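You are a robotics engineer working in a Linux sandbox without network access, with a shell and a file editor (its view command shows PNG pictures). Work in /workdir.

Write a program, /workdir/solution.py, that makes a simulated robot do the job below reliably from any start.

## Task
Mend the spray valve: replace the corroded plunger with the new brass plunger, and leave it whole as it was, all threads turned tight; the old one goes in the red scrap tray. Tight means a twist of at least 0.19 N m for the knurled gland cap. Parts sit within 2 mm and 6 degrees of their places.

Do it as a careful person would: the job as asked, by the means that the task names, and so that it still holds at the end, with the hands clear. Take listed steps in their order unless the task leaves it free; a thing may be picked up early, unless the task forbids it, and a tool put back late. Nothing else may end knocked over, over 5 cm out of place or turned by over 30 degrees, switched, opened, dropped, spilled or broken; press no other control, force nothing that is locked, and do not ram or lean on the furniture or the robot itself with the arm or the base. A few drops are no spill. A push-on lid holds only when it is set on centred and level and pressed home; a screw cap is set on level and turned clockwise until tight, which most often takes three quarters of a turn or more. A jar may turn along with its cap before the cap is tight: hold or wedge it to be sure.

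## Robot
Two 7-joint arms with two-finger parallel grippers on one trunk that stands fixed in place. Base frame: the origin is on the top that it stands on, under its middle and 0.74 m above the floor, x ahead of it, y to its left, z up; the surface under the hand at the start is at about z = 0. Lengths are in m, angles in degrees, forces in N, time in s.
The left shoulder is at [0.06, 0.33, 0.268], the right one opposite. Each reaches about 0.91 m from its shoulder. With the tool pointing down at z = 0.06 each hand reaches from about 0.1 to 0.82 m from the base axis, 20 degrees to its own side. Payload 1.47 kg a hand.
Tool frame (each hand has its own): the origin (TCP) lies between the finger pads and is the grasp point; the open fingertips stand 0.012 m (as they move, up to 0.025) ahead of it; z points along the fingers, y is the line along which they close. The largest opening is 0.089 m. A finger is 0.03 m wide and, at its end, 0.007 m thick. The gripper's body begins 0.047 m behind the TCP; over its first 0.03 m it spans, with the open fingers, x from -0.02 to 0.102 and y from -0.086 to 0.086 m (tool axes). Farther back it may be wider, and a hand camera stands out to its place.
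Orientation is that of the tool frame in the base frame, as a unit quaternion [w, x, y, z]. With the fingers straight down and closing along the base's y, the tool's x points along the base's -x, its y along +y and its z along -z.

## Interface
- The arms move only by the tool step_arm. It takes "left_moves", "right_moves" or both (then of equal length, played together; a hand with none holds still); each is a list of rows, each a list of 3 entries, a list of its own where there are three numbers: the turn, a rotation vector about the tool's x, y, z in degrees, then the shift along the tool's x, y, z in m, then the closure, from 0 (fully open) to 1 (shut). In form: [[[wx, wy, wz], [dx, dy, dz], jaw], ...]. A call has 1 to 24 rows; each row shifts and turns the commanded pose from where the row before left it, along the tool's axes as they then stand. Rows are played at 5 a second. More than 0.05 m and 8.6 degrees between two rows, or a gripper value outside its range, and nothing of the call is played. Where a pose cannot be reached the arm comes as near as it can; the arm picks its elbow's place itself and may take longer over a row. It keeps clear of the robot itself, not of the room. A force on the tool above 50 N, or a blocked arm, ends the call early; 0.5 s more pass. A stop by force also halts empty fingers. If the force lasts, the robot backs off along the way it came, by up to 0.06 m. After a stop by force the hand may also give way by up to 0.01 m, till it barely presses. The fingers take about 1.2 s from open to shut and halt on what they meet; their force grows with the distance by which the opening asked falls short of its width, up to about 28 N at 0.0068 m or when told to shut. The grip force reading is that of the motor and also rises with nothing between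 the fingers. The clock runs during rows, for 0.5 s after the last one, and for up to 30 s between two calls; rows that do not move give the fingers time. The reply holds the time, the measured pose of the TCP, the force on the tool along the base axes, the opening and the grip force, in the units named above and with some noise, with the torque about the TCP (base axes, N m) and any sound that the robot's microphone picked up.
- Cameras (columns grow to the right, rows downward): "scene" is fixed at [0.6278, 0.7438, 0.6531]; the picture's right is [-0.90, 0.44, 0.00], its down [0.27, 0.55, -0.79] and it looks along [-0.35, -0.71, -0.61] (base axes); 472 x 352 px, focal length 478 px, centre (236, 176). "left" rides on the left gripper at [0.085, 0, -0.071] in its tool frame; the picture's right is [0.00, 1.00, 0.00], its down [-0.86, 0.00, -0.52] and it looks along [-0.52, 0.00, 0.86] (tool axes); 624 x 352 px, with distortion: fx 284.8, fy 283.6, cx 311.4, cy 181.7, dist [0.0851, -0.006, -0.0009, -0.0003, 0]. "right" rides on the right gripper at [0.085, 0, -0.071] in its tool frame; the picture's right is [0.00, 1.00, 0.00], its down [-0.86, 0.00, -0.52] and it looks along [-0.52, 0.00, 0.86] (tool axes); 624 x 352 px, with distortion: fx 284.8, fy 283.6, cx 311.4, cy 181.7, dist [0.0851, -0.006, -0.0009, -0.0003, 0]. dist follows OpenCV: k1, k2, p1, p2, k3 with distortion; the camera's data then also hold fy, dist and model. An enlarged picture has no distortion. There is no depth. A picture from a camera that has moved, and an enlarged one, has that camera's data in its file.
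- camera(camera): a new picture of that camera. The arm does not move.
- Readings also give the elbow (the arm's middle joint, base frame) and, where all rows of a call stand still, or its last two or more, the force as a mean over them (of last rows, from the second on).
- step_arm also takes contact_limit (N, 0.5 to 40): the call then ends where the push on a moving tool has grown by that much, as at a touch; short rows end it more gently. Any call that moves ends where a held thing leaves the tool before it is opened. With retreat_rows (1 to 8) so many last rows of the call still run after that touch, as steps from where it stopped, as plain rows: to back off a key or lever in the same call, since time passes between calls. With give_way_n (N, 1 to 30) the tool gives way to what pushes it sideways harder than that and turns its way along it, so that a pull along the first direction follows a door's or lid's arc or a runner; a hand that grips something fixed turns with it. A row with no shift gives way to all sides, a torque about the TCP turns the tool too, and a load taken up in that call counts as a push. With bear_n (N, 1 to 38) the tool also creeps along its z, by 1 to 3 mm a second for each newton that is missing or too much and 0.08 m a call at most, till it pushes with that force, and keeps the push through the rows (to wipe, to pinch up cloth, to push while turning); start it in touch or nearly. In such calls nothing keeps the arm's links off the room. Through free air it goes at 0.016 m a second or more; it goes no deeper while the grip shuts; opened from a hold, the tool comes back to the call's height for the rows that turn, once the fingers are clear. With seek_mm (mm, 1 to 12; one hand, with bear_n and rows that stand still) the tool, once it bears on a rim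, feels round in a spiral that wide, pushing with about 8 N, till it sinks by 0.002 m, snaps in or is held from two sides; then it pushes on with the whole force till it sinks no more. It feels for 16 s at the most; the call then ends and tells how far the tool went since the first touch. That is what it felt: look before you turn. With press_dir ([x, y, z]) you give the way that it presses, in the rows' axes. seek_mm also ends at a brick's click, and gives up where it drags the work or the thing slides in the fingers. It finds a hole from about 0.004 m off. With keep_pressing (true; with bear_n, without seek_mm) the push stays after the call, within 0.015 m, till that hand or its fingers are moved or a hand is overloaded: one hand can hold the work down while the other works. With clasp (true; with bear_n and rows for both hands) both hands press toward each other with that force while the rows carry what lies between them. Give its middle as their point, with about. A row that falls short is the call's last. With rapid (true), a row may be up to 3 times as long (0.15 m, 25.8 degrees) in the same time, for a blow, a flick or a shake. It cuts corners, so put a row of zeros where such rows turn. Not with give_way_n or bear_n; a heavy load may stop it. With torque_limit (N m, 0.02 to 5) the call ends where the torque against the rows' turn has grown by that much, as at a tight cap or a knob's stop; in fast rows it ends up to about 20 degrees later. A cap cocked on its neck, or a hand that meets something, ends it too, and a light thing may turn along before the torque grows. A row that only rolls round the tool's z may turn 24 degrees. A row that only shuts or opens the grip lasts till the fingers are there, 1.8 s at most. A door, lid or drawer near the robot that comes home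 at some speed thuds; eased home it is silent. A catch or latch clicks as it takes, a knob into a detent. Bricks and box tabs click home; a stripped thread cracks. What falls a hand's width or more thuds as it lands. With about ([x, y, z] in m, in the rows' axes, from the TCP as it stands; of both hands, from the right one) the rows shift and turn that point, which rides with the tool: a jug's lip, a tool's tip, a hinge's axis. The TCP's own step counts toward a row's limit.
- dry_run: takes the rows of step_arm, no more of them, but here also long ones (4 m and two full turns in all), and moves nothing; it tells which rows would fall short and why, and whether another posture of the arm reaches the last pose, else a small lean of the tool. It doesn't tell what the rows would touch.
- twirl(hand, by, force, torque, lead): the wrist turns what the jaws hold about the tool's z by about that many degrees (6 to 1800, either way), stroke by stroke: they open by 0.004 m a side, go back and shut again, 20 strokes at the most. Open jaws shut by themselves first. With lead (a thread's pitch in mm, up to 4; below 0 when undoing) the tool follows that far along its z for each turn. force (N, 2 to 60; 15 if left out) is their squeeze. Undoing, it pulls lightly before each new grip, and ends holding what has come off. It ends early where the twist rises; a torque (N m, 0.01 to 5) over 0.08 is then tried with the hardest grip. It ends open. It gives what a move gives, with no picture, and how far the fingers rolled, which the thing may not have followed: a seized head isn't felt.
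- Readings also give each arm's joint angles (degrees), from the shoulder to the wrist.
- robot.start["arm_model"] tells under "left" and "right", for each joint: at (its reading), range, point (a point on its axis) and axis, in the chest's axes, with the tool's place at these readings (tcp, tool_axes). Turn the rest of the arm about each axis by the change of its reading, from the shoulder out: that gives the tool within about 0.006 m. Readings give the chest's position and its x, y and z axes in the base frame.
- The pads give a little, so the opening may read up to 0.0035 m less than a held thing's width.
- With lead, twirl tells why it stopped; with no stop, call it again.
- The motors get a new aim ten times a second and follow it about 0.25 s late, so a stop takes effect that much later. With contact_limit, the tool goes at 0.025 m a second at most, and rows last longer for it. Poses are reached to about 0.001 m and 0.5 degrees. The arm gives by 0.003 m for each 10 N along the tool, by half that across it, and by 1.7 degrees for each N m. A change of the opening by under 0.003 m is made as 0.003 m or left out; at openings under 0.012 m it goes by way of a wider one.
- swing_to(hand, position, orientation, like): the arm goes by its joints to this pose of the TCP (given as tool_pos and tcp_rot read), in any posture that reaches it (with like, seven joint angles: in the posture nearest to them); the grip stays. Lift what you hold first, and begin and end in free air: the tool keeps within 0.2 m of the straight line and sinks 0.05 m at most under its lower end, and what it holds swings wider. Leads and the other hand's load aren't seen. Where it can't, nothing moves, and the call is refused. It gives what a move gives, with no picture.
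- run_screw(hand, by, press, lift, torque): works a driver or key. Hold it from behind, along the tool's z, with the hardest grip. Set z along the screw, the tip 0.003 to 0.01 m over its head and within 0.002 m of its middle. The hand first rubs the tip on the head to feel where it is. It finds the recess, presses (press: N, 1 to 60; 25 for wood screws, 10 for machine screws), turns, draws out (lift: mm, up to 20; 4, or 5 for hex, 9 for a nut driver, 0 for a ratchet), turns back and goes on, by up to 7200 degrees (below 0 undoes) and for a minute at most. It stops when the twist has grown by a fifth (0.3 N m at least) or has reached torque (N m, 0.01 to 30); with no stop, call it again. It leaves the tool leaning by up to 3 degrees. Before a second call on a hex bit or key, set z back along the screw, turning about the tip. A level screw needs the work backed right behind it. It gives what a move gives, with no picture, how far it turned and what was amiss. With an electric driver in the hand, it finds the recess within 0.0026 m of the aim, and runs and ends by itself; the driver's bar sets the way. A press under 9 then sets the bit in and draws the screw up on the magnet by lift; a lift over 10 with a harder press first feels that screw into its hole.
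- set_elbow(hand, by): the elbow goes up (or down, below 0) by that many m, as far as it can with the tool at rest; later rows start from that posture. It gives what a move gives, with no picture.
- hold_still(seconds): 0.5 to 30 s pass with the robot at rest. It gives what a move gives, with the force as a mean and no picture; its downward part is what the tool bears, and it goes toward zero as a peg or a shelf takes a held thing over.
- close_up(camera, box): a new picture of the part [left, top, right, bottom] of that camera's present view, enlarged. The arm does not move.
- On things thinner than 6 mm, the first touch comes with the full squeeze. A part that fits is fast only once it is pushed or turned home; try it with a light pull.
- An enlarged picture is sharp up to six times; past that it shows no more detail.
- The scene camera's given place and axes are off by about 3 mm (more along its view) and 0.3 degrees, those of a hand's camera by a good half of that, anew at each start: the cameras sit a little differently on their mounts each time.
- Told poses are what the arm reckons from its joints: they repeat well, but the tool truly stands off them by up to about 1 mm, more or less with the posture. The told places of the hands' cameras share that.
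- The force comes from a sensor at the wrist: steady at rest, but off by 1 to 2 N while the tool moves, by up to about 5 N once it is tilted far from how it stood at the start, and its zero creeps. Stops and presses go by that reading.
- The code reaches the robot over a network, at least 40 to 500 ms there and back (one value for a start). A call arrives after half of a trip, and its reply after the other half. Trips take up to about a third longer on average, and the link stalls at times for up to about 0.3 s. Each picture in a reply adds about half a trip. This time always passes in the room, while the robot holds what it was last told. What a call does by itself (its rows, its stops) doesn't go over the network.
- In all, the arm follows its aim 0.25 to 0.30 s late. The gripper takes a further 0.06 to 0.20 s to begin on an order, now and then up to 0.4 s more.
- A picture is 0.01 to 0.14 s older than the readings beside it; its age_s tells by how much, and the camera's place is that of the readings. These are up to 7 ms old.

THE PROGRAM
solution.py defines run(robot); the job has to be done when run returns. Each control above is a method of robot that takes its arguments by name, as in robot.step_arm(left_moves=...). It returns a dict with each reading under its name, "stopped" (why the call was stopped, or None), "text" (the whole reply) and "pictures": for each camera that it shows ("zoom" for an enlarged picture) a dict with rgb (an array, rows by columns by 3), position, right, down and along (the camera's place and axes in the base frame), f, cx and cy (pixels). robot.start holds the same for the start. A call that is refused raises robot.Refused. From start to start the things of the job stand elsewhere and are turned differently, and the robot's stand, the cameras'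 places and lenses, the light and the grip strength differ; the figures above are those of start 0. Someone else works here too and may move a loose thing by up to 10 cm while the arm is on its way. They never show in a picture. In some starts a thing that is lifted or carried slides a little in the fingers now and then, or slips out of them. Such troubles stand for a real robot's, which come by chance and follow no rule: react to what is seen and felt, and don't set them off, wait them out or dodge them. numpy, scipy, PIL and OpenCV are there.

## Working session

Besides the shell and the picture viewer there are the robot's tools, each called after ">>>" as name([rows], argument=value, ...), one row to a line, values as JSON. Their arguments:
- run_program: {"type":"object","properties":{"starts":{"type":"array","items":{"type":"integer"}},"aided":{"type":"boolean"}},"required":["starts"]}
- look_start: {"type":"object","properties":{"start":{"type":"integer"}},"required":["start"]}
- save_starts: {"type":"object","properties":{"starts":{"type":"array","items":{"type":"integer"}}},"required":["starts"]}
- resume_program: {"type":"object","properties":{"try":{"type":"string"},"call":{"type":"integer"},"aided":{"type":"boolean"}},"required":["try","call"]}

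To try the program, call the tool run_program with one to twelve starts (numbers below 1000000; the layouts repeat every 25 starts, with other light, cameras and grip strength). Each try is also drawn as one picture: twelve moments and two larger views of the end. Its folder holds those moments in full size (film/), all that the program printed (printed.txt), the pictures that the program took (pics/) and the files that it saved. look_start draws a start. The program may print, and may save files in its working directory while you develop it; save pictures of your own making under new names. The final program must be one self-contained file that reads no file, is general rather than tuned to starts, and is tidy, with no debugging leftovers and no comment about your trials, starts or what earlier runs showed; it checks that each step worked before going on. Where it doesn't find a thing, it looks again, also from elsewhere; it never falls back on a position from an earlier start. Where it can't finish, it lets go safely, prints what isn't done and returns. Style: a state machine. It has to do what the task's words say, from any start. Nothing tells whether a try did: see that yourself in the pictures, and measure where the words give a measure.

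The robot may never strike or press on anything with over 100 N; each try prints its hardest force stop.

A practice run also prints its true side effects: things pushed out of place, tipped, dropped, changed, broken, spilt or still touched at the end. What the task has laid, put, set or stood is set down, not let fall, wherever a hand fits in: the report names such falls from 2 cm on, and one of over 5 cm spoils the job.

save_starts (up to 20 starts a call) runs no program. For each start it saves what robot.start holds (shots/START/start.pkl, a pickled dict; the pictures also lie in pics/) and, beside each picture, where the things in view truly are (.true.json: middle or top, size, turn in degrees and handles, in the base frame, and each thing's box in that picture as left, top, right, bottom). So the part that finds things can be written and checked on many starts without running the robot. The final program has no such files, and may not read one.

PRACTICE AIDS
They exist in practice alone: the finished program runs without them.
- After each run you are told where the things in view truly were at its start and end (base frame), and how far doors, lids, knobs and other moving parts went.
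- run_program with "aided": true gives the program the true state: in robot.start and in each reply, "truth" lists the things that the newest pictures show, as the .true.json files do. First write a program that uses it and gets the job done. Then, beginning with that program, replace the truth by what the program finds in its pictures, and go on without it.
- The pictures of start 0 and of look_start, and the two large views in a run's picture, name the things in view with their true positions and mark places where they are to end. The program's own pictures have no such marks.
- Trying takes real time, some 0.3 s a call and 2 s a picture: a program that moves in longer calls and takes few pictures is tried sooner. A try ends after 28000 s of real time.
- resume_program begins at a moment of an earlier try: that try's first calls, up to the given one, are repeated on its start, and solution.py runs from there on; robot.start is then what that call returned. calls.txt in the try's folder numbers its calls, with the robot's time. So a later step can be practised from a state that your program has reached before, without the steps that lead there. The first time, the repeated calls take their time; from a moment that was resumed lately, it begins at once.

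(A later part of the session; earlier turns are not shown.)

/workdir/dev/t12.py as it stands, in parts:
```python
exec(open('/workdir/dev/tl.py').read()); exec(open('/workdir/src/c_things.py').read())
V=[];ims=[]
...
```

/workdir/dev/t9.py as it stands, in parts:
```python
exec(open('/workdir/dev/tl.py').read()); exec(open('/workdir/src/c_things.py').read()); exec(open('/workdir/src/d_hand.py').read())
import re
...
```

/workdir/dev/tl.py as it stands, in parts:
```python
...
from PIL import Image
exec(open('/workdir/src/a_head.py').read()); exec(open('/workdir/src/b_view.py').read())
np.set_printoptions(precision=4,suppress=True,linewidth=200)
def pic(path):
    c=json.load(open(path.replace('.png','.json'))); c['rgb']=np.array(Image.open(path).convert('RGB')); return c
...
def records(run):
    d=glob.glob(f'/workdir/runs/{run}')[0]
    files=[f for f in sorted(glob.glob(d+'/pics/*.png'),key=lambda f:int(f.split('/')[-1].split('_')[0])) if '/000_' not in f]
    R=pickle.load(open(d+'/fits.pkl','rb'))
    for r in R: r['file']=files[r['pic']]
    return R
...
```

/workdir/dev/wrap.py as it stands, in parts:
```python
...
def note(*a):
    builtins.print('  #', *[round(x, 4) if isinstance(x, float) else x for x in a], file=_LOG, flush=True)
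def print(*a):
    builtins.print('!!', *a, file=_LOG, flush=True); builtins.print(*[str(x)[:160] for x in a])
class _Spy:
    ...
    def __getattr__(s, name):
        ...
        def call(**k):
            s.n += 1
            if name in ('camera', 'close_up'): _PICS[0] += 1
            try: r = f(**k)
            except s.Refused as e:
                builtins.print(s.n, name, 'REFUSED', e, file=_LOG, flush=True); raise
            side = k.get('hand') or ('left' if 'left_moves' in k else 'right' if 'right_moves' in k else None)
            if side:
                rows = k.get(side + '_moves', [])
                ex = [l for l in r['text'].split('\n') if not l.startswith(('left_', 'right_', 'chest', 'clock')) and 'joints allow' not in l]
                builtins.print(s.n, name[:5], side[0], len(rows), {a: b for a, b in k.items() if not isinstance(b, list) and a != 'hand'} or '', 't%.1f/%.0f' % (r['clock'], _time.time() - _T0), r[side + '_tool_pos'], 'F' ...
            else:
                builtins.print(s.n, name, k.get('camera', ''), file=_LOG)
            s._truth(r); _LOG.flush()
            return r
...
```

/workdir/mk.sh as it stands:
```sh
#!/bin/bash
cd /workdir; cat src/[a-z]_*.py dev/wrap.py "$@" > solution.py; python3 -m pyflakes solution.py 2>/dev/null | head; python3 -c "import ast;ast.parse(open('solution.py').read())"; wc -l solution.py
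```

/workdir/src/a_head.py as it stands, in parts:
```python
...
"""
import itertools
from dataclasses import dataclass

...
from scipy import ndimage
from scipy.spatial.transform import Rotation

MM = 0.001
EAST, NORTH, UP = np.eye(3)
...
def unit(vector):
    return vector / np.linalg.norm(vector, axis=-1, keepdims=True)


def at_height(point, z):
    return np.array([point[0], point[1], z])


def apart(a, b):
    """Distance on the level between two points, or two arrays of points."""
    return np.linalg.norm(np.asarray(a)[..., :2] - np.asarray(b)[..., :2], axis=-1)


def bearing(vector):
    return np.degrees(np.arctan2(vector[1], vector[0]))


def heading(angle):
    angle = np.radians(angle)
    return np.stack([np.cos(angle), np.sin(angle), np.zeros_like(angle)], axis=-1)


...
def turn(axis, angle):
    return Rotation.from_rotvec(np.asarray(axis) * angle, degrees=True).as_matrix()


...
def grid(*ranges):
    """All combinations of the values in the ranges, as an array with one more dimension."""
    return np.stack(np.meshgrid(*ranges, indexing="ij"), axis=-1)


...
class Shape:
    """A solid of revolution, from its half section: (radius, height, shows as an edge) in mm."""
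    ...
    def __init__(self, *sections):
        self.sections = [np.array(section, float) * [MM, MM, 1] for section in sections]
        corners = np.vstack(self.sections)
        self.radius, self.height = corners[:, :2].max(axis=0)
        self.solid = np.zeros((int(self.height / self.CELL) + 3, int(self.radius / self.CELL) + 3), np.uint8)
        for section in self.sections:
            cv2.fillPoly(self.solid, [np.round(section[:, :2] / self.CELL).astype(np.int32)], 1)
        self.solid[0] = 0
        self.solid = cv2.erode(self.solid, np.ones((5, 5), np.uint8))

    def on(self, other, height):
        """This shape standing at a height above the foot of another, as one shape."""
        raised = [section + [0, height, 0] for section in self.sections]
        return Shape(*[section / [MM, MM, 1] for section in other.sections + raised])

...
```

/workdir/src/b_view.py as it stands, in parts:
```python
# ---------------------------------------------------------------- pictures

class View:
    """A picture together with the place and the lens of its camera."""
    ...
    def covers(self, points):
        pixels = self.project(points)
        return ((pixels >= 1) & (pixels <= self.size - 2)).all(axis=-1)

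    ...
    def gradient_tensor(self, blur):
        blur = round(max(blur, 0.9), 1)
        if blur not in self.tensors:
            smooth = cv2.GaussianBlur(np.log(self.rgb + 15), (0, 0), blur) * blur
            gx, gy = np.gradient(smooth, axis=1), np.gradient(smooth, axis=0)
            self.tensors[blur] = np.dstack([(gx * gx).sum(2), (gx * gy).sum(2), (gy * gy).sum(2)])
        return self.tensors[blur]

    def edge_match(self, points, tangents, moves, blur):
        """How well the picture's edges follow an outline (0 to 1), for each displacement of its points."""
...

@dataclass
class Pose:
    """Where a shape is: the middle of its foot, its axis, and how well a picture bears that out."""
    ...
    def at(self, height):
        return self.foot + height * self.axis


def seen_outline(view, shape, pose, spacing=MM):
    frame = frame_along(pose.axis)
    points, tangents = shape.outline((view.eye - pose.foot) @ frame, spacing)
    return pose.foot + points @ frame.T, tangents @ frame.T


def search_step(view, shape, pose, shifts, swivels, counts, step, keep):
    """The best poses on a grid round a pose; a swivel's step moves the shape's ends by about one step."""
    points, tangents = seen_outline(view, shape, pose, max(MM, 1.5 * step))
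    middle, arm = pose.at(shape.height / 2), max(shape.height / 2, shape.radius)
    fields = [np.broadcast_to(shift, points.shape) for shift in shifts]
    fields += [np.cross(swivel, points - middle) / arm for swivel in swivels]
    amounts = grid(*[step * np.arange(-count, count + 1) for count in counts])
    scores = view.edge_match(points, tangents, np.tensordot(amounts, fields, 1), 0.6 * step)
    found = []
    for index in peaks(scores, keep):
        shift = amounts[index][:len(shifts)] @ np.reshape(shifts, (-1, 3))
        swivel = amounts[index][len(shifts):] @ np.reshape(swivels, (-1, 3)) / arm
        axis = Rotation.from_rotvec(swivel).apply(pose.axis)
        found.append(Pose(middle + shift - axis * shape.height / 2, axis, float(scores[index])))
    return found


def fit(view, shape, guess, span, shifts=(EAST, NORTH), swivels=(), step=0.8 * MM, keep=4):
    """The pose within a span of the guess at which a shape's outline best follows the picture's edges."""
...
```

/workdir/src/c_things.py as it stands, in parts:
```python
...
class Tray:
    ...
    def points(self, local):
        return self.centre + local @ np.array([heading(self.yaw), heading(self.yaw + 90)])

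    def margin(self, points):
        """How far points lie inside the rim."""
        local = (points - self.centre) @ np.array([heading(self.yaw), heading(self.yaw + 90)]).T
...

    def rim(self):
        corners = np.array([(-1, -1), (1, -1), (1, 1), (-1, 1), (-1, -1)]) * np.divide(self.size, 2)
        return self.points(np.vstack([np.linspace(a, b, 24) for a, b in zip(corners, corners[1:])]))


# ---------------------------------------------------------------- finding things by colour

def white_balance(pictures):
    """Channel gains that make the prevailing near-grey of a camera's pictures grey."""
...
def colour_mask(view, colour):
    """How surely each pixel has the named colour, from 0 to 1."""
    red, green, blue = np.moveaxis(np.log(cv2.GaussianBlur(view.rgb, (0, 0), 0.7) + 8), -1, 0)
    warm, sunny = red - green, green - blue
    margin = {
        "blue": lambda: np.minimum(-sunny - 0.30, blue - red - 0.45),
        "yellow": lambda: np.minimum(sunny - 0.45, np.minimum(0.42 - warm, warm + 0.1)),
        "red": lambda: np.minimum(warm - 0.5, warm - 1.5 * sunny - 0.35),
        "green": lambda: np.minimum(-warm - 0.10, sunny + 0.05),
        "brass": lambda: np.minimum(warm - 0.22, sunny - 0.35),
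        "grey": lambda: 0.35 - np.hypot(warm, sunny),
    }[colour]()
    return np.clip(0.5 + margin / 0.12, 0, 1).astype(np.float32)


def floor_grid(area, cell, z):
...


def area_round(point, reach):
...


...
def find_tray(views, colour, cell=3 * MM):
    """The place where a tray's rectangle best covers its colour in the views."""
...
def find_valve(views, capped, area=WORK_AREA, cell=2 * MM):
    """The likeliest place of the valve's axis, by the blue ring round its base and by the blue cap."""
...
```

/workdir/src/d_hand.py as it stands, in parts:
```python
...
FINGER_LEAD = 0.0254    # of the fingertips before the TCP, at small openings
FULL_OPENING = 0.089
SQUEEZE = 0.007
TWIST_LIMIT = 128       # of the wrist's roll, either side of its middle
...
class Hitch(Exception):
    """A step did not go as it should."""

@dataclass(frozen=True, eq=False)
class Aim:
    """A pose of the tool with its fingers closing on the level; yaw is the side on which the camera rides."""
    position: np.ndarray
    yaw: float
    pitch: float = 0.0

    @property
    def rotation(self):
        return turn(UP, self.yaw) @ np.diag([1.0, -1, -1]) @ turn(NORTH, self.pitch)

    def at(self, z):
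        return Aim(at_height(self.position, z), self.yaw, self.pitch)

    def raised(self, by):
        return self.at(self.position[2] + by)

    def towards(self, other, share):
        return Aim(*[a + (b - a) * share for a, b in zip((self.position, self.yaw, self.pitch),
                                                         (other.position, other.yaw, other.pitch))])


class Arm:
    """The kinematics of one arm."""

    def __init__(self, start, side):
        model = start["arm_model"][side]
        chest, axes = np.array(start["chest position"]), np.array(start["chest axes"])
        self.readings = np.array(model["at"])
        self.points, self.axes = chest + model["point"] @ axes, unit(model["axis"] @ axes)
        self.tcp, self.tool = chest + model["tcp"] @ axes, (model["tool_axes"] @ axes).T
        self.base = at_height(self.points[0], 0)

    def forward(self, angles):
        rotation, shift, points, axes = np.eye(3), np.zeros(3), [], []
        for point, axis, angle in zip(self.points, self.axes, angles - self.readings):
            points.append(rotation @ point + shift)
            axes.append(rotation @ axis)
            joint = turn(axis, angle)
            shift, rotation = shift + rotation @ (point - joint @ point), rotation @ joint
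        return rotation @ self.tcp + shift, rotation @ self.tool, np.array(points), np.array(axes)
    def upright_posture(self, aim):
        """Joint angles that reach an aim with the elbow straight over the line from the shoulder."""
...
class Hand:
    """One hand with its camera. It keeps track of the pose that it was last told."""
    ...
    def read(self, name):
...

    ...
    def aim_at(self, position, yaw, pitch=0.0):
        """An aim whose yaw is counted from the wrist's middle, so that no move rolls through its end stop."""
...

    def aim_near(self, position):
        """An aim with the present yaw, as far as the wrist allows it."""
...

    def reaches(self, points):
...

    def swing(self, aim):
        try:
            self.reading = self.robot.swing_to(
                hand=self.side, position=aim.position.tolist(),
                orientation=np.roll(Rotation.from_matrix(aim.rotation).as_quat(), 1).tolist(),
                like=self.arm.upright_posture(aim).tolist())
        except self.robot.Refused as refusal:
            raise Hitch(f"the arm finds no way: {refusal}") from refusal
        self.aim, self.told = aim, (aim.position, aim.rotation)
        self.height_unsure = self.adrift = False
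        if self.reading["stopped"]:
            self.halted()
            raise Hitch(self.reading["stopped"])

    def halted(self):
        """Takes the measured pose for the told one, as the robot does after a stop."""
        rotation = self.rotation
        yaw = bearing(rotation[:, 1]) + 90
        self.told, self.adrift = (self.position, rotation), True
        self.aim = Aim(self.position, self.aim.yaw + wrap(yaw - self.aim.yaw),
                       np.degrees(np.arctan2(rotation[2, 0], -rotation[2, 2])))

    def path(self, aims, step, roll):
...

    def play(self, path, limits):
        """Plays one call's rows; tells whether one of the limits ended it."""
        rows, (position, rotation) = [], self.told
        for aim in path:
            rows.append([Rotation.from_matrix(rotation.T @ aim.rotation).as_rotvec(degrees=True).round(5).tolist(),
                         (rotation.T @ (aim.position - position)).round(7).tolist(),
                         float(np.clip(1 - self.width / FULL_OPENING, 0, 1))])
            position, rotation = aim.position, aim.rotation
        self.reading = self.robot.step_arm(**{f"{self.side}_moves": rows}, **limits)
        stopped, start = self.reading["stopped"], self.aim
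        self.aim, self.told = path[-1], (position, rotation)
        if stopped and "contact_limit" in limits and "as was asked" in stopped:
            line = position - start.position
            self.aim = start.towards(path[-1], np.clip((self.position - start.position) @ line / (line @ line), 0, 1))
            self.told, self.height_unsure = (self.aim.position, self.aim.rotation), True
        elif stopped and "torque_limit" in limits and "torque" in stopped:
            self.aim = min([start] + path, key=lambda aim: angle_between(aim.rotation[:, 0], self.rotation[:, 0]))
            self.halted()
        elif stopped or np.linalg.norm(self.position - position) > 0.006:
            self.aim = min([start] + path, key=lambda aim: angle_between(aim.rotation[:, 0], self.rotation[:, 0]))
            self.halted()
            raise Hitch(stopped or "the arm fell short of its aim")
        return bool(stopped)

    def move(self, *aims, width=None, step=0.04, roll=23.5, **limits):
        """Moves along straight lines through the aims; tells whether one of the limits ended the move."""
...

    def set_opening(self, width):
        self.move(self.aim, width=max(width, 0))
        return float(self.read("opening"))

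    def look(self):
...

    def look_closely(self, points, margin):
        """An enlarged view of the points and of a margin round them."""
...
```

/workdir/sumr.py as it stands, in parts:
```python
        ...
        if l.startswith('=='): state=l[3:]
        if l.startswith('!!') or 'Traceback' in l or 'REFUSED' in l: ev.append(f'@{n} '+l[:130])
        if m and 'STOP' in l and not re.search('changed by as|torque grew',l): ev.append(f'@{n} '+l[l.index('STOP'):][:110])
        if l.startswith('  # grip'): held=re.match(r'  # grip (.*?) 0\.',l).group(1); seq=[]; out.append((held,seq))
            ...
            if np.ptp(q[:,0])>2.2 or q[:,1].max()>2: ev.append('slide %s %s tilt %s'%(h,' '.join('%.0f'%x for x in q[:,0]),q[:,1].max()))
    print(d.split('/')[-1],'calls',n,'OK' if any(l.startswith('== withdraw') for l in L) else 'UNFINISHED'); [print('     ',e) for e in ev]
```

View /tmp/a.png

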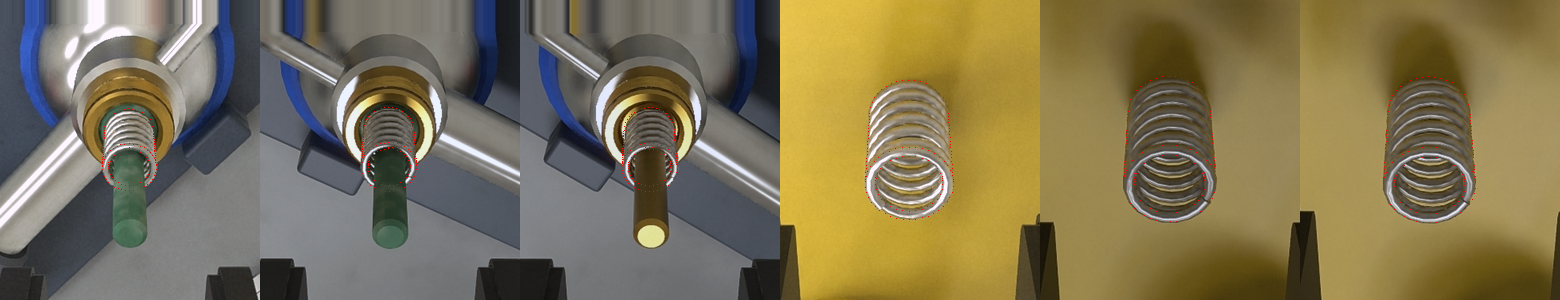

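```bash
cd /workdir; cp -r src /tmp/src_015; python3 - <<'EOF'
import re
def sub(path, old, new):
    s=open(path).read(); assert s.count(old)==1,(path,old,s.count(old)); open(path,'w').write(s.replace(old,new))
sub('src/a_head.py','import itertools\nfrom dataclasses','import functools\nfrom contextlib import suppress\nfrom dataclasses')
sub('src/a_head.py','from scipy.spatial.transform','from scipy.spatial import KDTree\nfrom scipy.spatial.transform')
sub('src/a_head.py','''        corners = np.vstack(self.sections)
        self.radius, self.height = corners[:, :2].max(axis=0)''','''        self.corners = np.vstack(self.sections)[:, :2]
        self.radius, self.height = self.corners.max(axis=0)''')
sub('src/b_view.py','''        return self.foot + height * self.axis

''','''        return self.foot + height * self.axis

    @property
    def upright(self):
        return self.axis[2] > 0.9

    @property
    def lying(self):
        return abs(self.axis[2]) < 0.5


def resting(shape, place, axis=UP):
    """The pose in which a shape rests on the floor with its middle over a place."""
    lowest = (shape.corners @ [-np.hypot(axis[0], axis[1]), axis[2]]).min()
    return Pose(at_height(place - axis * shape.height / 2, place[2] - lowest), axis)

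''')
sub('src/b_view.py','''def search_step(''','''def match(view, shape, pose, blur=0.3 * MM):
    return view.edge_match(*seen_outline(view, shape, pose), np.zeros(3), blur)


def search_step(''')
s=open('src/c_things.py').read()
a=s.index('@dataclass(frozen=True, eq=False)\nclass Part'); b=s.index('@dataclass\nclass Tray')
s=s[:a]+'''@dataclass(frozen=True, eq=False)
class Part:
    name: str
    shape: Shape
    width: float            # where the fingers take it
    grip: float             # height of the TCP over its foot
    seat: float             # height of its foot on the valve
    colour: str = ""
    droop: float = 0.0      # of its axis when it lies on its side
    play: float = 0.002     # how far above its seat it may seem to be


PLUNGER = Shape([(0, 0, 0), (8, 0, 1), (8, 10, 1), (3.75, 10, 0), (3.75, 61, 0), (2.75, 62, 1), (0, 62, 0)])
OLD = Part("corroded plunger", PLUNGER, 0.0075, 0.054, 0.070, "green", droop=4.8)
NEW = Part("new brass plunger", PLUNGER, 0.0075, 0.054, 0.070, "brass", droop=4.8)
SPRING = Part("return spring", Shape([(5.2, 0.5, 0), (6.8, 0.5, 1), (6.8, 21.3, 1), (5.2, 21.3, 1)]),
              0.014, 0.032, 0.080, play=0.004)
BUSH = Part("gland bush", Shape([(4.2, 0, 0), (9.5, 0, 1), (9.5, 9, 1), (5.2, 9, 1), (4.2, 8, 0)]),
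            0.019, 0.0275, 0.102)
GLAND = Part("knurled gland cap",
             Shape([(13.5, 0, 0), (16.2, 0, 1), (16.2, 17, 0), (17.5, 17, 0), (17.5, 42.5, 1), (16.2, 43.7, 1),
                    (4.3, 43.7, 1), (4.3, 41, 0), (13.5, 41, 0)]),
             0.036, 0.046, 0.072)
CAP = Part("blue push cap",
           Shape([(0, 0, 0), (11, 0, 1), (11, 14, 0), (10.2, 15.5, 0), (7.8, 16.8, 0), (4, 17.7, 0), (0, 18, 0)]),
           0.022, 0.0275, 0.120, "blue")
NECK = Shape([(0, 50, 0), (17, 50, 0), (17, 69.6, 1), (15.5, 71.5, 1), (12.8, 71.5, 0), (12.8, 81.3, 1),
              (12, 82, 0), (9.2, 82, 1), (8.2, 81, 1), (8.2, 70, 0), (0, 70, 0)])

WORN = (OLD, SPRING, BUSH, GLAND, CAP)
MENDED = (NEW, SPRING, BUSH, GLAND, CAP)

THREAD_PITCH = 1.5 * MM
THREAD_LENGTH = 6.5 * MM
TRAY_FLOOR, TRAY_RIM = 0.004, 0.014
TRAY_SIZES = {"yellow": (0.20, 0.23), "red": (0.13, 0.16)}
WORK_AREA = ((-0.05, 0.80), (-0.70, 0.70))


@functools.cache
def stack_shape(parts, perch=0.0):
    """The valve's neck with these parts on it, the topmost perched that high above its seat."""
    return parts[-1].shape.on(stack_shape(parts[:-1]), parts[-1].seat + perch) if parts else NECK


def toppled_axes(part):
    """The ways in which a part can lie on its side or stand on its head."""
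    axes = [unit(heading(yaw) - np.tan(np.radians(part.droop)) * UP) for yaw in range(0, 360, 10)]
    return axes + [-UP] * (part in (GLAND, CAP))


'''+s[b:]
s=s.replace('''    def rim(self):
        corners = np.array([(-1, -1), (1, -1), (1, 1), (-1, 1), (-1, -1)]) * np.divide(self.size, 2)''','''    def rim(self, beyond=0.0):
        corners = np.array([(-1, -1), (1, -1), (1, 1), (-1, 1), (-1, -1)]) * (np.divide(self.size, 2) + beyond)''')
s=s.replace('''        "grey": lambda: 0.35 - np.hypot(warm, sunny),\n''','')
s=s.replace('finding things by colour','finding things')
s=s.rstrip('\n')+'''


def find_part(view, part, middle, axes, count=6):
    """The likeliest poses of a part on the table round a point, given the axes that it may have."""
    tiles = middle + grid(*[np.arange(-0.12, 0.13, 0.06)] * 2, [0]).reshape(-1, 3)
    poses = [search_step(view, part.shape, resting(part.shape, tile, axis), (EAST, NORTH), (), (13, 13), 2.4 * MM, 1)[0]
             for tile in tiles[view.covers(tiles)] for axis in axes]
    poses = [fit(view, part.shape, pose, 0.0024, swivels=[UP] * pose.lying, keep=1)
             for pose in distinct(part, poses, view)[:3 * count]]
    return distinct(part, poses, view)[:count]


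def distinct(part, poses, view):
    """The poses that have the part's colour, best first, without those that repeat a better one."""
    mask = colour_mask(view, part.colour) if part.colour else None
    kept = []
    for pose in sorted(poses, key=lambda pose: -pose.score):
        core = pose.at(part.shape.height * np.linspace(0.1, 0.9, 9)[:, None])
        if mask is None or view.sample(mask, core).mean() > 0.35:
            if all(apart(pose.foot, other.foot) > 0.008 or pose.axis @ other.axis < 0.9 for other in kept):
                kept.append(pose)
    return kept


def bare_reach(view, places):
    """How far round each place a view shows nothing but smooth floor."""
    tensor = view.gradient_tensor(1.2)
    smooth = (tensor[..., 0] + tensor[..., 2] < 0.05 ** 2) & (view.rgb.max(axis=2) > 70)
    floor = floor_grid(area_round(places.mean(axis=0), 0.16), 2 * MM, TRAY_FLOOR)
    rough = ndimage.binary_opening(view.sample(smooth.astype(np.float32), floor) < 0.5, np.ones((2, 2)))
    return KDTree(floor[rough]).query(places)[0]


'''
open('src/c_things.py','w').write(s)

sub('src/d_hand.py','''    def swing(self, aim):
        try:''','''    def swing(self, aim, posture=None):
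        posture = self.arm.upright_posture(aim) if posture is None else posture
        try:''')
sub('src/d_hand.py','like=self.arm.upright_posture(aim).tolist())','like=posture.tolist())')
sub('src/d_hand.py','''    def halted(self):''','''    def steady(self):
        """Raises an elbow that has swung aside, and tells the robot the aim anew where a stop has blurred it."""
        if abs(self.read("joint angles")[2]) > 50:
            self.reading, self.adrift = self.robot.set_elbow(hand=self.side, by=0.2), True
        if self.adrift:
            self.swing(self.aim, self.read("joint angles"))

    def halted(self):''')
sub('src/d_hand.py','''    def play(self, path, limits):
        """Plays one call's rows; tells whether one of the limits ended it."""
        rows, (position, rotation) = [], self.told''','''    def send(self, path, **limits):
        rows, (position, rotation) = [], self.told''')
sub('src/d_hand.py','''        stopped, start = self.reading["stopped"], self.aim
        self.aim, self.told = path[-1], (position, rotation)
''','''        self.aim, self.told = path[-1], (position, rotation)

    def play(self, path, limits):
        """Plays one call's rows; tells whether one of the limits ended it."""
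        start, position = self.aim, path[-1].position
        self.send(path, **limits)
        stopped = self.reading["stopped"]
''')
sub('src/d_hand.py','''    def set_opening(self, width):''','''    def seek(self, force):
        """Bears down and feels round for the opening that the held part has missed."""
        self.send([self.aim] * 2, bear_n=force, seek_mm=4)
        self.halted()

    def grips(self, width):
        return abs(self.read("opening") - width) < 0.004 and self.read("gripper_force") > 5

    def set_opening(self, width):''')
sub('src/d_hand.py','''        self.move(self.aim, width=max(width, 0))
        return float(self.read("opening"))
''','''        self.move(self.aim, width=width)
''')
EOF
cat > src/e_job.py <<'EOF'
# ---------------------------------------------------------------- the job

CRUISE = 0.150          # the lowest point of the hand and its load passes over everything at this height
OVER_VALVE = 0.185      # heights of the TCP for a look
OVER_TRAY = 0.105
SPARE_OPENING = 0.014
SCOOP = -25             # pitch at which a toppled part is taken; a quarter turn from there stands it up
TIGHT = 0.28            # N m, well over what is asked
BELIEVED = 0.3          # least score of a fit that is taken for true
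MOST_HITCHES = 14


def hand_clearance(places, yaws, pitch, opening, obstacles):
    """The room between the hand and the obstacles (x, y, radius, top), for each place of its TCP and each yaw."""
    offsets = obstacles[:, :2] - places[:, None, None, :2]
    along = (offsets * heading(yaws)[..., None, :2]).sum(axis=-1)
    across = np.abs((offsets * heading(yaws + 90)[..., None, :2]).sum(axis=-1))
    room = np.full(along.shape, 1.0)
    for xs, zs, side in (((-0.015, 0.015), (FINGER_LEAD, 0.007), opening / 2 + 0.008),
                         ((-0.015, 0.015), (0.007, -0.013), opening / 2 + 0.017),
                         ((-0.020, 0.020), (-0.013, -0.047), opening / 2 + 0.045),
                         ((-0.020, 0.102), (-0.047, -0.077), 0.086),
                         ((-0.045, 0.110), (-0.077, -0.200), 0.086),
                         ((-0.090, 0.090), (-0.200, -0.380), 0.090)):
        corners = grid(xs, [0], zs).reshape(-1, 3) @ Aim(places[0], 0, pitch).rotation.T
        (back, _, low), (front, _, _) = corners.min(axis=0), corners.max(axis=0)
        gap = np.hypot(np.maximum(np.maximum(along - front, back - along), 0), np.maximum(across - side, 0))
        room = np.where(obstacles[:, 3] > places[0, 2] + low - 0.003, np.minimum(room, gap - obstacles[:, 2]), room)
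    return room.min(axis=-1)


class Job:
    """A state machine: each state is a method that does one step, checks it and returns the next state."""

    def __init__(self, robot):
        self.robot = robot
        self.hands = [Hand(robot, side) for side in ("left", "right")]
        self.scene_gains = white_balance([robot.start["pictures"]["scene"]])
        self.hand = None
        self.valve, self.sighted = None, False
        self.trays = {}
        self.stack, self.perch = WORN, 0.0      # the parts on the valve, and how far the topmost is off its seat
        self.tight = False
        self.loose = {}                         # poses of the parts that are neither on the valve nor held
        self.last_seen = {}
        self.held = self.hold = None            # the part in the fingers, and its pose in the tool's frame
        self.hitches = 0
        self.chance = np.random.default_rng(0)

    def run(self):
        state = self.survey
        while state:
            try:
                state = state()
            except Hitch as hitch:
                print(f"{state.__name__}: {hitch}")
                self.hitches += 1
                state = self.recover if self.hitches < MOST_HITCHES else self.give_up

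    # ------------------------------------------------------------ states

    def survey(self):
        """Finds the valve and the trays, picks the arm that serves them best and parks the other."""
        pictures = self.robot.start["pictures"]
        views = [View(pictures["scene"], self.scene_gains)]
        views += [View(pictures[hand.side], hand.gains) for hand in self.hands]
        for twist in (None, 1, 0, -1):
            for hand in self.hands if twist is not None else ():
                with suppress(Hitch):
                    self.park(hand, twist)
                views += [hand.look(), self.look_at_scene()]
            valve = find_valve(views, capped=True)
            self.trays = {colour: find_tray(views, colour) for colour in TRAY_SIZES}
            if valve.score > 0.9 and all(tray.score > 0.5 for tray in self.trays.values()):
                break
        else:
            raise Hitch("the valve or a tray is not to be seen")
        self.valve, self.last_seen[NEW] = valve.foot, self.trays["yellow"].centre
        places = np.array([self.valve] + [tray.centre for tray in self.trays.values()])
        busy, idle = sorted(self.hands, key=lambda hand: apart(places, hand.arm.base).max())
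        self.park(idle)
        busy.swing(busy.aim_near(at_height(self.valve, 0.27)))
        self.hand = busy
        return self.choose

    def choose(self):
        if not self.sighted:
            return self.sight_valve
        if self.held:
            return self.put_on if self.held is self.wanted() and self.hold.score else self.set_down
        if self.missing():
            return self.search
        if OLD in self.stack or not self.top_is_home():
            return self.unscrew if self.stack[-1] is GLAND else self.take_off
        return self.pick_up if self.wanted() or not self.scrapped() else self.inspect

    def sight_valve(self):
        """Looks at the valve from three sides, which tells both its axis and how the camera truly sits."""
        hand = self.hand
        self.travel(hand.aim_near(at_height(self.valve, 0.27)))
        self.valve = find_valve([hand.look()], CAP in self.stack, area_round(self.valve, 0.15), MM).foot
        shape, seat = (self.stack[-1].shape, self.stack[-1].seat + self.perch) if self.stack else (NECK, 0)
        azimuth, level = hand.azimuth(self.valve), max(OVER_VALVE, self.cruise_level())
        side = np.sign(hand.aim.yaw - azimuth) or 1
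        sightings, offsets = [], []
        for twist in (115, 0, -115):
            hand.move(Aim(at_height(self.valve, level), azimuth + side * twist), width=None if self.held else 0.05)
            guess = Pose(at_height(self.valve, seat))
            view = hand.look_closely(np.array([guess.foot, guess.at(shape.height)]), 0.03)
            pose = fit(view, shape, guess, 0.009)
            pose = fit(view, shape, pose, 0.003, shifts=(EAST, NORTH, unit(view.eye - pose.foot)))
            if pose.score < BELIEVED:
                raise Hitch("the valve is not where it seemed to be")
            sightings.append(pose.foot - seat * UP)
            offsets.append(np.hstack([np.eye(3)[:, :2], -view.axes.T]))
        solution = np.linalg.lstsq(np.vstack(offsets), np.concatenate(sightings), rcond=None)[0]
        note("sight", solution, (np.vstack(offsets) @ solution - np.concatenate(sightings)) * 1000)
        self.valve, self.sighted = at_height(solution, 0), True
        hand.mount = hand.mount + solution[2:]
        return self.choose

    def search(self):
        """Looks for a part whose place is not known: where it was last seen first, then farther afield."""
        hand, part = self.hand, self.missing()[0]
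        if part is self.next_on_valve():
            self.visit_valve(hand.aim_near(self.valve).yaw, part)
            if part in self.stack:
                return self.choose
        last = self.last_seen[part]
        spots = [last] + [tray.centre for tray in self.trays.values()] + [self.valve]
        spots += list(last + 0.16 * heading(self.chance.uniform(0, 360) + np.arange(0, 360, 72)))
        for count, spot in enumerate(spots):
            spot = self.nearest_safe(spot)
            aim = hand.aim_near(at_height(spot, 0.21))
            twist = self.chance.uniform(-TWIST_LIMIT, TWIST_LIMIT)
            self.travel(Aim(aim.position, hand.azimuth(spot) + twist) if count else aim, width=FULL_OPENING)
            view = hand.look()
            self.track_trays(view)
            for axes in ([UP], toppled_axes(part)):
                for guess in find_part(view, part, at_height(spot, TRAY_FLOOR), axes):
                    note("candidate", part.name, guess.foot, guess.axis, guess.score)
                    if guess.score > 0.7 * BELIEVED and self.is_unclaimed(guess, part):
                        pose = self.measure(part, guess, 0.004)
                        if pose.score > BELIEVED + 0.05:
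                            self.loose[part] = pose
                            return self.choose
        raise Hitch(f"the {part.name} is not to be found")

    def take_off(self):
        part = self.stack[-1]
        self.visit_valve(self.hand.aim_near(self.valve).yaw, part)
        self.grasp(part, Pose(at_height(self.valve, part.seat + self.perch)))
        return self.lift_off

    def unscrew(self):
        hand = self.hand
        azimuth = hand.azimuth(self.valve)
        self.visit_valve(azimuth - TWIST_LIMIT, GLAND)
        self.grasp(GLAND, Pose(at_height(self.valve, GLAND.seat + self.perch)))
        self.tight = False
        for _ in range(10):
            self.stroke(azimuth + TWIST_LIMIT)
            if hand.aim.position[2] > GLAND.seat + GLAND.grip + 0.8 * THREAD_LENGTH:
                level = hand.aim
                if not hand.move(level.raised(0.005), step=0.002, contact_limit=5):
                    self.hold = Pose(GLAND.grip * UP, -UP, 1.0)
                    return self.lift_off
                hand.move(level)
            self.regrip(azimuth - TWIST_LIMIT)
        raise Hitch("the gland cap does not come off")

    def lift_off(self):
        hand = self.hand
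        self.stack, self.perch = self.stack[:-1], 0.0
        if hand.move(hand.aim.raised(0.008), contact_limit=25):
            self.stack += (self.held,)
            raise Hitch(f"the {self.held.name} is stuck")
        hand.move(hand.aim.at(self.cruise_level()))
        self.check_hold()
        self.check_valve()
        return self.choose

    def set_down(self):
        """Stands the held part on a bare spot of its tray; one that is head down is only laid on its side."""
        hand, part = self.hand, self.held
        colour = "red" if part is OLD else "yellow"
        view = self.visit_tray(colour)
        self.check_hold()
        aim, pose = self.free_place(view, self.trays[colour], part)
        self.travel(aim.raised(0.025))
        if not hand.move(aim.raised(0.004), contact_limit=4):
            hand.move(aim.raised(-0.008), step=0.0015, contact_limit=2.5)
        if hand.position[2] > aim.position[2] + 0.02:
            raise Hitch(f"something is under the {part.name}")
        self.release()
        self.loose[part] = pose
        self.visit_part(part, hand.aim.yaw)
        return self.choose

    def pick_up(self):
        hand = self.hand
        part = self.wanted() if self.scrapped() else OLD
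        pose = self.visit_part(part, self.best_yaw(part))
        self.grasp(part, pose)
        del self.loose[part]
        hand.move(hand.aim.raised(0.02))
        self.check_hold()
        return self.choose

    def put_on(self):
        hand, part = self.hand, self.held
        yaw = hand.azimuth(self.valve) + TWIST_LIMIT if part is GLAND else hand.aim_near(self.valve).yaw
        self.travel(self.holding_aim(at_height(self.valve, CRUISE), yaw))
        self.check_valve()
        self.check_hold()
        seat = part.seat + THREAD_LENGTH * (part is GLAND)
        aim = self.holding_aim(at_height(self.valve, seat), yaw)
        entry = NECK.height if part is NEW else NEW.seat + PLUNGER.height
        hand.move(aim.raised(entry - seat + 0.01))
        hand.move(aim.raised(0.003), step=0.004, contact_limit=4)
        if hand.position[2] > aim.position[2] + 0.006:
            hand.seek(force=5)
        else:
            hand.move(aim.raised(-0.006), step=0.0015, contact_limit=12 if part is CAP else 3)
        note("seated", part.name, (hand.position - aim.position) * 1000)
        if hand.position[2] > aim.position[2] + 0.008:
            raise Hitch(f"the {part.name} does not go home")
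        self.stack += (part,)
        return self.tighten if part is GLAND else self.let_go

    def tighten(self):
        """Runs the gland cap down till it bears, then turns it on in small steps till it takes the full twist."""
        hand = self.hand
        azimuth, top = hand.azimuth(self.valve), hand.aim.position[2]
        for stroke in range(10):
            if self.stroke(azimuth - TWIST_LIMIT, roll=23.5 if stroke < 5 else 12, torque_limit=0.1):
                if self.twist_home(azimuth):
                    break
            self.regrip(azimuth + TWIST_LIMIT)
        else:
            raise Hitch("the gland cap does not get tight")
        if top - hand.aim.position[2] < THREAD_LENGTH / 2:
            raise Hitch("the gland cap binds too soon")
        self.tight = True
        return self.let_go

    def let_go(self):
        hand = self.hand
        self.release()
        hand.move(hand.aim.at(OVER_VALVE))
        self.check_valve()
        if not self.top_is_home():
            raise Hitch(f"the {self.stack[-1].name} sits too high")
        return self.choose

    def inspect(self):
        """Makes sure that the old plunger is still in the scrap tray, and takes the hand clear."""
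        self.visit_part(OLD, self.best_yaw(OLD))
        if not self.scrapped():
            return self.choose
        self.hand.move(self.hand.aim.at(0.25))
        print("The valve is mended and the corroded plunger is in the scrap tray.")
        return None

    def recover(self):
        """Backs straight out of whatever went wrong; a part that is still held is stood down and taken anew."""
        hand = self.hand
        if not hand:
            return self.survey
        if self.held and hand.grips(self.held.width) and self.held not in self.stack:
            self.hold.score = 0.0
        else:
            self.release()
        hand.move(hand.aim.at(max(hand.aim.position[2], self.cruise_level())))
        return self.choose

    def give_up(self):
        hand = self.hand
        if self.held and self.held not in self.stack:
            with suppress(Hitch):
                self.set_down()
        with suppress(Hitch):
            if self.held and self.held not in self.stack:
                hand.move(hand.aim.at(0), contact_limit=4)
        with suppress(Hitch):
            if hand:
                self.release()
                hand.move(hand.aim.at(0.25))
        undone = [f"the {part.name} is not on the valve" for part in MENDED if part not in self.stack]
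        undone += [f"the {part.name} is not home" for part in self.stack[-1:] if not self.top_is_home()]
        undone += ["the corroded plunger is not in the scrap tray"] * (not self.scrapped())
        print("Not done:", "; ".join(undone) or "the last check")

    # ------------------------------------------------------------ what is where

    def wanted(self):
        """The part of the mended valve that goes on next, if any."""
        return MENDED[len(self.stack)] if OLD not in self.stack and self.stack != MENDED else None

    def next_on_valve(self):
        """The part that could have dropped onto the valve as it now stands, if any."""
        if not self.stack and OLD in self.missing():
            return OLD
        return (MENDED + (None,))[len(self.stack)]

    def missing(self):
        return [part for part in WORN + (NEW,) if part not in (*self.stack, *self.loose, self.held)]

    def scrapped(self):
        if OLD not in self.loose:
            return False
        ends = np.array([self.loose[OLD].foot, self.loose[OLD].at(PLUNGER.height)])
        return self.trays["red"].margin(ends).min() > 0

    def top_is_home(self):
        return not self.stack or self.perch < self.stack[-1].play and (self.stack[-1] is not GLAND or self.tight)

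    def is_unclaimed(self, pose, part):
        others = [self.valve] + [other.foot for other in self.loose.values()]
        return apart(np.array(others), pose.at(part.shape.height / 2)).min() > 0.015

    def floor_under(self, point):
        return at_height(point, TRAY_FLOOR * any(tray.margin(point) > 0 for tray in self.trays.values()))

    def nearest_safe(self, point):
        """The nearest point to this one that lies over a tray or beside the valve, where nothing tall can stand."""
        known = [tray.points(grid(*[np.linspace(-1, 1, 7)] * 2).reshape(-1, 2) * np.divide(tray.size, 2))
                 for tray in self.trays.values()]
        known = np.vstack([np.linspace(self.valve, places, 6).reshape(-1, 3) for places in known])
        known = known[self.hand.reaches(known)]
        return known[apart(known, point).argmin()]

    # ------------------------------------------------------------ looks

    def look_at_scene(self):
        return View(self.robot.camera(camera="scene")["pictures"]["scene"], self.scene_gains)

    def track_trays(self, view):
        """Corrects the places of the trays that a view shows well, and carries the parts on them along."""
        for colour, old in list(self.trays.items()):
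            new = find_tray([view], colour)
            note("tray", colour, new.centre, new.yaw, new.score)
            if new.score > 0.5 and apart(new.centre, old.centre) < 0.2:
                self.trays[colour] = new
                for pose in self.loose.values():
                    if old.margin(pose.foot) > 0 and apart(new.centre, old.centre) > 0.03:
                        pose.foot = pose.foot + new.centre - old.centre

    def visit_tray(self, colour):
        """Looks at a tray from over its middle, and returns the view."""
        hand = self.hand
        for level in (self.cruise_level(), 0.3, self.cruise_level()):
            before = self.trays[colour]
            self.travel(hand.aim_near(at_height(before.centre, level)))
            view = hand.look()
            self.track_trays(view)
            if self.trays[colour] is not before and apart(self.trays[colour].centre, before.centre) < 0.04:
                return view
        raise Hitch(f"the {colour} tray is not to be seen")

    def measure(self, part, guess, span):
        """The pose of a part that rests near a guess, from an enlarged picture."""
        guess = resting(part.shape, self.floor_under(guess.at(part.shape.height / 2)), guess.axis)
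        view = self.hand.look_closely(np.array([guess.foot, guess.at(part.shape.height)]), part.shape.radius + 0.016)
        pose = fit(view, part.shape, guess, [span, span] + [0.004] * guess.lying, swivels=[UP] * guess.lying)
        note("measure", part.name, (pose.foot - guess.foot) * 1000, pose.axis, pose.score)
        return pose

    def visit_part(self, part, yaw):
        """Goes over a loose part and measures its pose."""
        guess = self.loose[part]
        self.last_seen[part] = guess.foot
        self.travel(Aim(at_height(guess.at(part.shape.height / 2), OVER_TRAY), yaw), width=part.width + SPARE_OPENING)
        self.loose[part] = self.measure(part, guess, 0.012)
        if self.loose[part].score < BELIEVED:
            del self.loose[part]
            raise Hitch(f"the {part.name} is not where it was")
        return self.loose[part]

    def visit_valve(self, yaw, part):
        self.travel(Aim(at_height(self.valve, OVER_VALVE), yaw), width=part.width + SPARE_OPENING)
        self.check_valve()

    def check_valve(self):
        """Reads from a picture which parts are on the valve and how high the topmost sits."""
        view = self.hand.look_closely(np.array([self.valve + 0.06 * UP, self.valve + 0.145 * UP]), 0.025)
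        expected, fallen = self.stack, self.next_on_valve()
        stacks = [expected, expected[:-1]] + [expected + (fallen,)] * (fallen in self.missing())
        pose = max((fit(view, stack_shape(stack), Pose(self.valve), 0.003, keep=2) for stack in stacks),
                   key=lambda pose: pose.score)
        readings = [(stack, perch * MM) for stack in stacks for perch in np.arange(0, 15.1, 1.5)]
        stack, perch = max(readings, key=lambda reading: match(view, stack_shape(*reading), pose))
        note("valve", len(stack), perch, (pose.foot - self.valve) * 1000, pose.score)
        if match(view, stack_shape(stack, perch), pose) < 0.8 * BELIEVED or apart(pose.foot, self.valve) > 0.002:
            self.sighted = False
            raise Hitch("the valve has moved")
        self.stack, self.perch = stack, perch
        if len(stack) < len(expected):
            self.last_seen[expected[-1]] = self.valve
            raise Hitch(f"the {expected[-1].name} is not on the valve")

    def check_hold(self):
        """Makes sure that the part is still in the fingers, and sees how far it has slid along them."""
        hand, part = self.hand, self.held
        if not hand.grips(part.width):
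            raise Hitch(f"the {part.name} has slipped out")
        if self.hold.axis[2] < -0.99:
            position, rotation = hand.position, hand.rotation
            guess = Pose(position + rotation @ self.hold.foot, rotation @ self.hold.axis)
            view = hand.look_closely(np.array([guess.foot, guess.at(part.shape.height)]), part.shape.radius + 0.01)
            pose = fit(view, part.shape, guess, (0.012, 0.001), shifts=rotation.T[[2, 1]])
            slide = (pose.foot - guess.foot) @ rotation[:, 2]
            note("hold", part.name, slide * 1000, self.hold.foot * 1000, pose.score)
            if slide > 0.002 and pose.score > 0.8 * BELIEVED:
                self.hold.foot = self.hold.foot + slide * UP

    # ------------------------------------------------------------ room for the hand

    def obstacles(self, but):
        """What stands in the hand's way, as rows of x, y, radius and top."""
        rows = [(0, 0, 0.08, 1), (*self.valve[:2], 0.02, 0.14), (*self.valve[:2], 0.06, 0.08)]
        rows += [(*hand.arm.base[:2], 0.07, 1) for hand in self.hands]
        rows += [(*point[:2], 0.003, TRAY_RIM) for tray in self.trays.values() for point in tray.rim()]
        rows += [(*pose.at(part.shape.height / 2)[:2], part.shape.radius, pose.foot[2] + part.shape.height)
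                 for part, pose in self.loose.items() if part is not but]
        return np.array(rows)

    def rate_yaws(self, places, pitch, part):
        """For each place of the TCP the yaws that the wrist allows, and how good each is."""
        twists = np.linspace(-1, 1, 27) * (TWIST_LIMIT if pitch < 30 else 90)
        yaws = np.array([self.hand.azimuth(place) + twists for place in places])
        tray = min(self.trays.values(), key=lambda tray: apart(tray.centre, places[0]))
        unknown = np.array([(*point[:2], 0, 1) for point in tray.rim(beyond=0.045)])
        room, room_to_unknown = (hand_clearance(places, yaws, pitch, part.width + SPARE_OPENING, obstacles)
                                 for obstacles in (self.obstacles(but=part), unknown))
        ratings = np.minimum(room, 0.02) + 0.5 * np.minimum(room_to_unknown, 0.01)
        ratings -= 2e-5 * np.abs(yaws - self.hand.aim.yaw)
        return yaws, ratings + 0.0005 * self.hitches * self.chance.random(yaws.shape)

    def best_yaw(self, part):
        pose = self.loose[part]
        if pose.lying:
            return self.hand.aim_at(pose.foot, bearing(pose.axis)).yaw
        place = at_height(pose.foot, TRAY_FLOOR + part.grip)
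        yaws, ratings = self.rate_yaws(place[None], 0 if pose.upright else SCOOP, part)
        return yaws[0, ratings[0].argmax()]

    def free_place(self, view, tray, part):
        """The aim at which to let go of the held part in a tray, and the pose in which that leaves it."""
        places = tray.points(grid(*[np.arange(-0.1, 0.105, 0.01)] * 2).reshape(-1, 2))
        places = places[(tray.margin(places) > part.shape.radius + 0.022) & self.hand.reaches(places)]
        if not len(places):
            raise Hitch("the tray is out of reach")
        sample = self.holding_aim(places[0], 0)
        yaws, ratings = self.rate_yaws(places + (sample.position - places[0]) * UP, sample.pitch, part)
        others = [pose.foot for pose in self.loose.values() if tray.margin(pose.foot) > 0]
        spread = np.min([apart(places, other) for other in others], axis=0) if others else tray.margin(places)
        bare = np.minimum(bare_reach(view, places) - part.shape.radius, 0.02)
        best = (ratings.max(axis=1) + 2 * bare + 0.1 * spread).argmax()
        note("place", part.name, places[best], ratings[best].max(), bare[best], spread[best])
        aim = self.holding_aim(places[best], yaws[best, ratings[best].argmax()])
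        pose = resting(part.shape, places[best], aim.rotation @ self.hold.axis)
        return Aim(pose.foot - aim.rotation @ self.hold.foot, aim.yaw, aim.pitch), pose

    # ------------------------------------------------------------ movements

    def park(self, hand, twist=1):
        """Draws a hand up and in, along the way that its arm already points."""
        azimuth = hand.azimuth(hand.aim.position)
        twist *= np.clip(hand.aim.yaw - azimuth, -TWIST_LIMIT, TWIST_LIMIT)
        hand.swing(Aim(hand.arm.base + 0.27 * heading(azimuth) + 0.61 * UP, azimuth + twist))

    def cruise_level(self):
        return CRUISE + (np.linalg.norm(self.hold.foot) if self.held else FINGER_LEAD)

    def travel(self, aim, width=None):
        """Goes up, over with the fingers down, and down to an aim."""
        hand = self.hand
        nearby = apart(aim.position, hand.aim.position) < 0.02 and abs(aim.yaw - hand.aim.yaw) < 5
        level = 0 if nearby and abs(aim.pitch - hand.aim.pitch) < 5 else self.cruise_level()
        start, end = (point.at(max(level, point.position[2])) for point in (hand.aim, aim))
        if not level:
            hand.move(start.at(max(start.position[2], end.position[2])), aim, width=width)
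            return
        hand.move(start, Aim(start.position, start.yaw))
        hand.steady()
        hand.move(Aim(end.position, end.yaw), end, aim, width=width)

    def holding_aim(self, foot, yaw):
        """The aim at which the held part stands as upright as the wrist allows, with its foot at a place."""
        pitch = min(np.degrees(np.arctan2(self.hold.axis[0], -self.hold.axis[2])), SCOOP + 95)
        return Aim(foot - Aim(foot, yaw, pitch).rotation @ self.hold.foot, yaw, pitch)

    def grasp(self, part, pose):
        """Takes a part from above; a toppled one with the fingertips on the floor and the hand leaning."""
        hand = self.hand
        if pose.upright:
            aim = Aim(pose.at(part.grip), hand.aim.yaw)
            hand.move(aim.at(min(hand.aim.position[2], pose.foot[2] + part.shape.height + 0.031)))
            if hand.move(aim, contact_limit=5):
                raise Hitch(f"the fingers met something on the way to the {part.name}")
        else:
            floor = self.floor_under(pose.at(0.8 * part.grip))
            aim = Aim(floor + FINGER_LEAD * UP, self.best_yaw(part) if pose.lying else hand.aim.yaw, SCOOP)
            self.travel(aim.raised(0.05))
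            hand.move(aim.raised(0.01), contact_limit=4)
            hand.move(aim, step=0.0015, contact_limit=3)
            hand.move(hand.aim.raised(0.001))
        hand.set_opening(part.width - SQUEEZE)
        note("grip", part.name, hand.read("opening"), hand.read("gripper_force"))
        if not hand.grips(part.width):
            raise Hitch(f"the fingers missed the {part.name}")
        rotation, in_plane = hand.aim.rotation, np.array([1, 0, 1])
        self.held = part
        self.hold = Pose((pose.foot - hand.position) @ rotation * in_plane, unit(pose.axis @ rotation * in_plane),
                         float(pose.upright))

    def release(self):
        """Opens the fingers a little; what they held is missing until it is seen again."""
        hand = self.hand
        if self.held:
            self.last_seen[self.held] = hand.position
        width = self.held.width if self.held else hand.read("opening")
        self.held = self.hold = None
        hand.set_opening(min(width + SPARE_OPENING, FULL_OPENING))

    def stroke(self, yaw, **options):
        """Turns the gland cap along its thread; tells whether a limit ended the turn."""
        aim = self.hand.aim
        return self.hand.move(Aim(aim.position + (yaw - aim.yaw) / 360 * THREAD_PITCH * UP, yaw), **options)

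    def regrip(self, yaw):
        hand = self.hand
        hand.move(hand.aim, Aim(hand.aim.position, yaw), width=GLAND.width + 0.008)
        hand.set_opening(GLAND.width - SQUEEZE)
        if not hand.grips(GLAND.width):
            raise Hitch("the fingers missed the gland cap")

    def twist_home(self, azimuth):
        """Turns the gland cap on by small steps; tells whether it came to take the full twist."""
        hand = self.hand
        if hand.aim.yaw - azimuth < 50 - TWIST_LIMIT:
            self.regrip(azimuth - 40)
        for _ in range(15):
            self.stroke(hand.aim.yaw - 4)
            if abs(hand.read("torque")[2]) > TIGHT:
                return True
        return False


def run(robot):
    Job(robot).run()
EOF
sed -i "s/for _n in 'survey.*/for _n in 'survey sight_valve take_off unscrew lift_off set_down pick_up put_on tighten let_go recover inspect give_up search'.split():/" dev/wrap.py
sed -i "s/l.startswith('== withdraw')/l.startswith('!! The valve is mended')/; s/if l.startswith('!!') or/if (l.startswith('!!') and 'is mended' not in l) or/; s/'changed by as|torque grew'/'changed by as|torque grew'/" sumr.py
./mk.sh
```

```text
1275 solution.py
```

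```bash
cd /workdir; python3 - <<'EOF'
def sub(path, old, new):
    s=open(path).read(); assert s.count(old)==1,(path,old,s.count(old)); open(path,'w').write(s.replace(old,new))
f='src/e_job.py'
sub(f,'''        else:
            self.release()
        hand.move(hand.aim.at(max(hand.aim.position[2], self.cruise_level())))
''','''        elif self.held or hand.read("gripper_force") > 5:
            self.release()
        hand.move(hand.aim.at(max(hand.aim.position[2], self.cruise_level())))
        hand.steady()
''')
sub(f,'''        self.visit_part(OLD, self.best_yaw(OLD))
''','''        self.visit_part(OLD, self.hand.aim_near(self.loose[OLD].foot).yaw)
''')
sub(f,'''        """Corrects the places of the trays that a view shows well, and carries the parts on them along."""
        for colour, old in list(self.trays.items()):
            new = find_tray([view], colour)
            note("tray", colour, new.centre, new.yaw, new.score)
            if new.score > 0.5 and apart(new.centre, old.centre) < 0.2:
                self.trays[colour] = new
                for pose in self.loose.values():
                    if old.margin(pose.foot) > 0 and apart(new.centre, old.centre) > 0.03:
                        pose.foot = pose.foot + new.centre - old.centre
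''','''        """Corrects the place of the tray under the hand, if a view shows it well, and carries its parts along."""
        colour, old = min(self.trays.items(), key=lambda item: apart(item[1].centre, self.hand.position))
        new = find_tray([view], colour)
        note("tray", colour, new.centre, new.yaw, new.score)
        if new.score > 0.5 and apart(new.centre, old.centre) < 0.2:
            self.trays[colour] = new
            for pose in self.loose.values():
                if old.margin(pose.foot) > 0 and apart(new.centre, old.centre) > 0.03:
                    pose.foot = pose.foot + new.centre - old.centre
''')
s=open(f).read().replace('track_trays','track_tray'); open(f,'w').write(s)
EOF
./mk.sh; cat > dev/t13.py <<'EOF'
exec(open('/workdir/dev/tl.py').read()); exec(open('/workdir/src/c_things.py').read())
for run in sorted(glob.glob('/workdir/runs/01[45]_*')):
    R=[r for r in records(run.split('/')[-1]) if r['fn'] not in('check_valve','check_hold','measure','sight_valve')]
    fs=[f for f in sorted(glob.glob(run+'/pics/*.png'),key=lambda f:int(f.split('/')[-1].split('_')[0])) if '/000_' not in f]
    z=[i for i,f in enumerate(fs) if 'zoom' in f][2]; f=fs[z+1]
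    side=f.split('_')[-1]; v=View(pic(f),white_balance([pic(run+'/pics/000_'+side)]))
    tray=find_tray([v],'yellow'); t=time.time(); o=[]
    c=find_part(v,NEW,tray.centre,[UP]); m=colour_mask(v,'brass')
    allp=find_part(v,Part('x',PLUNGER,0,0,0),tray.centre,[UP])
    p=allp[0]; core=p.at(0.062*np.linspace(0.1,0.9,9)[:,None]); rgb=np.log(v.sample(cv2.GaussianBlur(v.rgb,(0,0),0.7),core)+8); fl=np.log(v.sample(v.rgb,tray.centre[None])+8)[0]
    print(run[-8:],'%.1fs'%(time.time()-t),[round(p.score,2) for p in c],[round(p.score,2) for p in allp[:3]],'brass %.2f'%v.sample(m,core).mean(),'warm',np.median(rgb[:,0]-rgb[:,1]).round(2),'sunny',np.median(rgb[:,1]-rgb[:,2]).round(2),'tray',(fl[0]-fl[1]).round(2),(fl[1]-fl[2]).round(2),[[round(p.score,2) for p in find_part(v,q,tray.centre,[UP])[:2]] for q in (BUSH,SPRING,GLAND,CAP,OLD)])
EOF
python3 dev/t13.py
```

```text
1276 solution.pyTraceback (most recent call last):
  File "/workdir/dev/t13.py", line 8, in <module>
    c=find_part(v,NEW,tray.centre,[UP]); m=colour_mask(v,'brass')
  File "<string>", line 166, in find_part
TypeError: can't multiply sequence by non-int of type 'numpy.bool'
```

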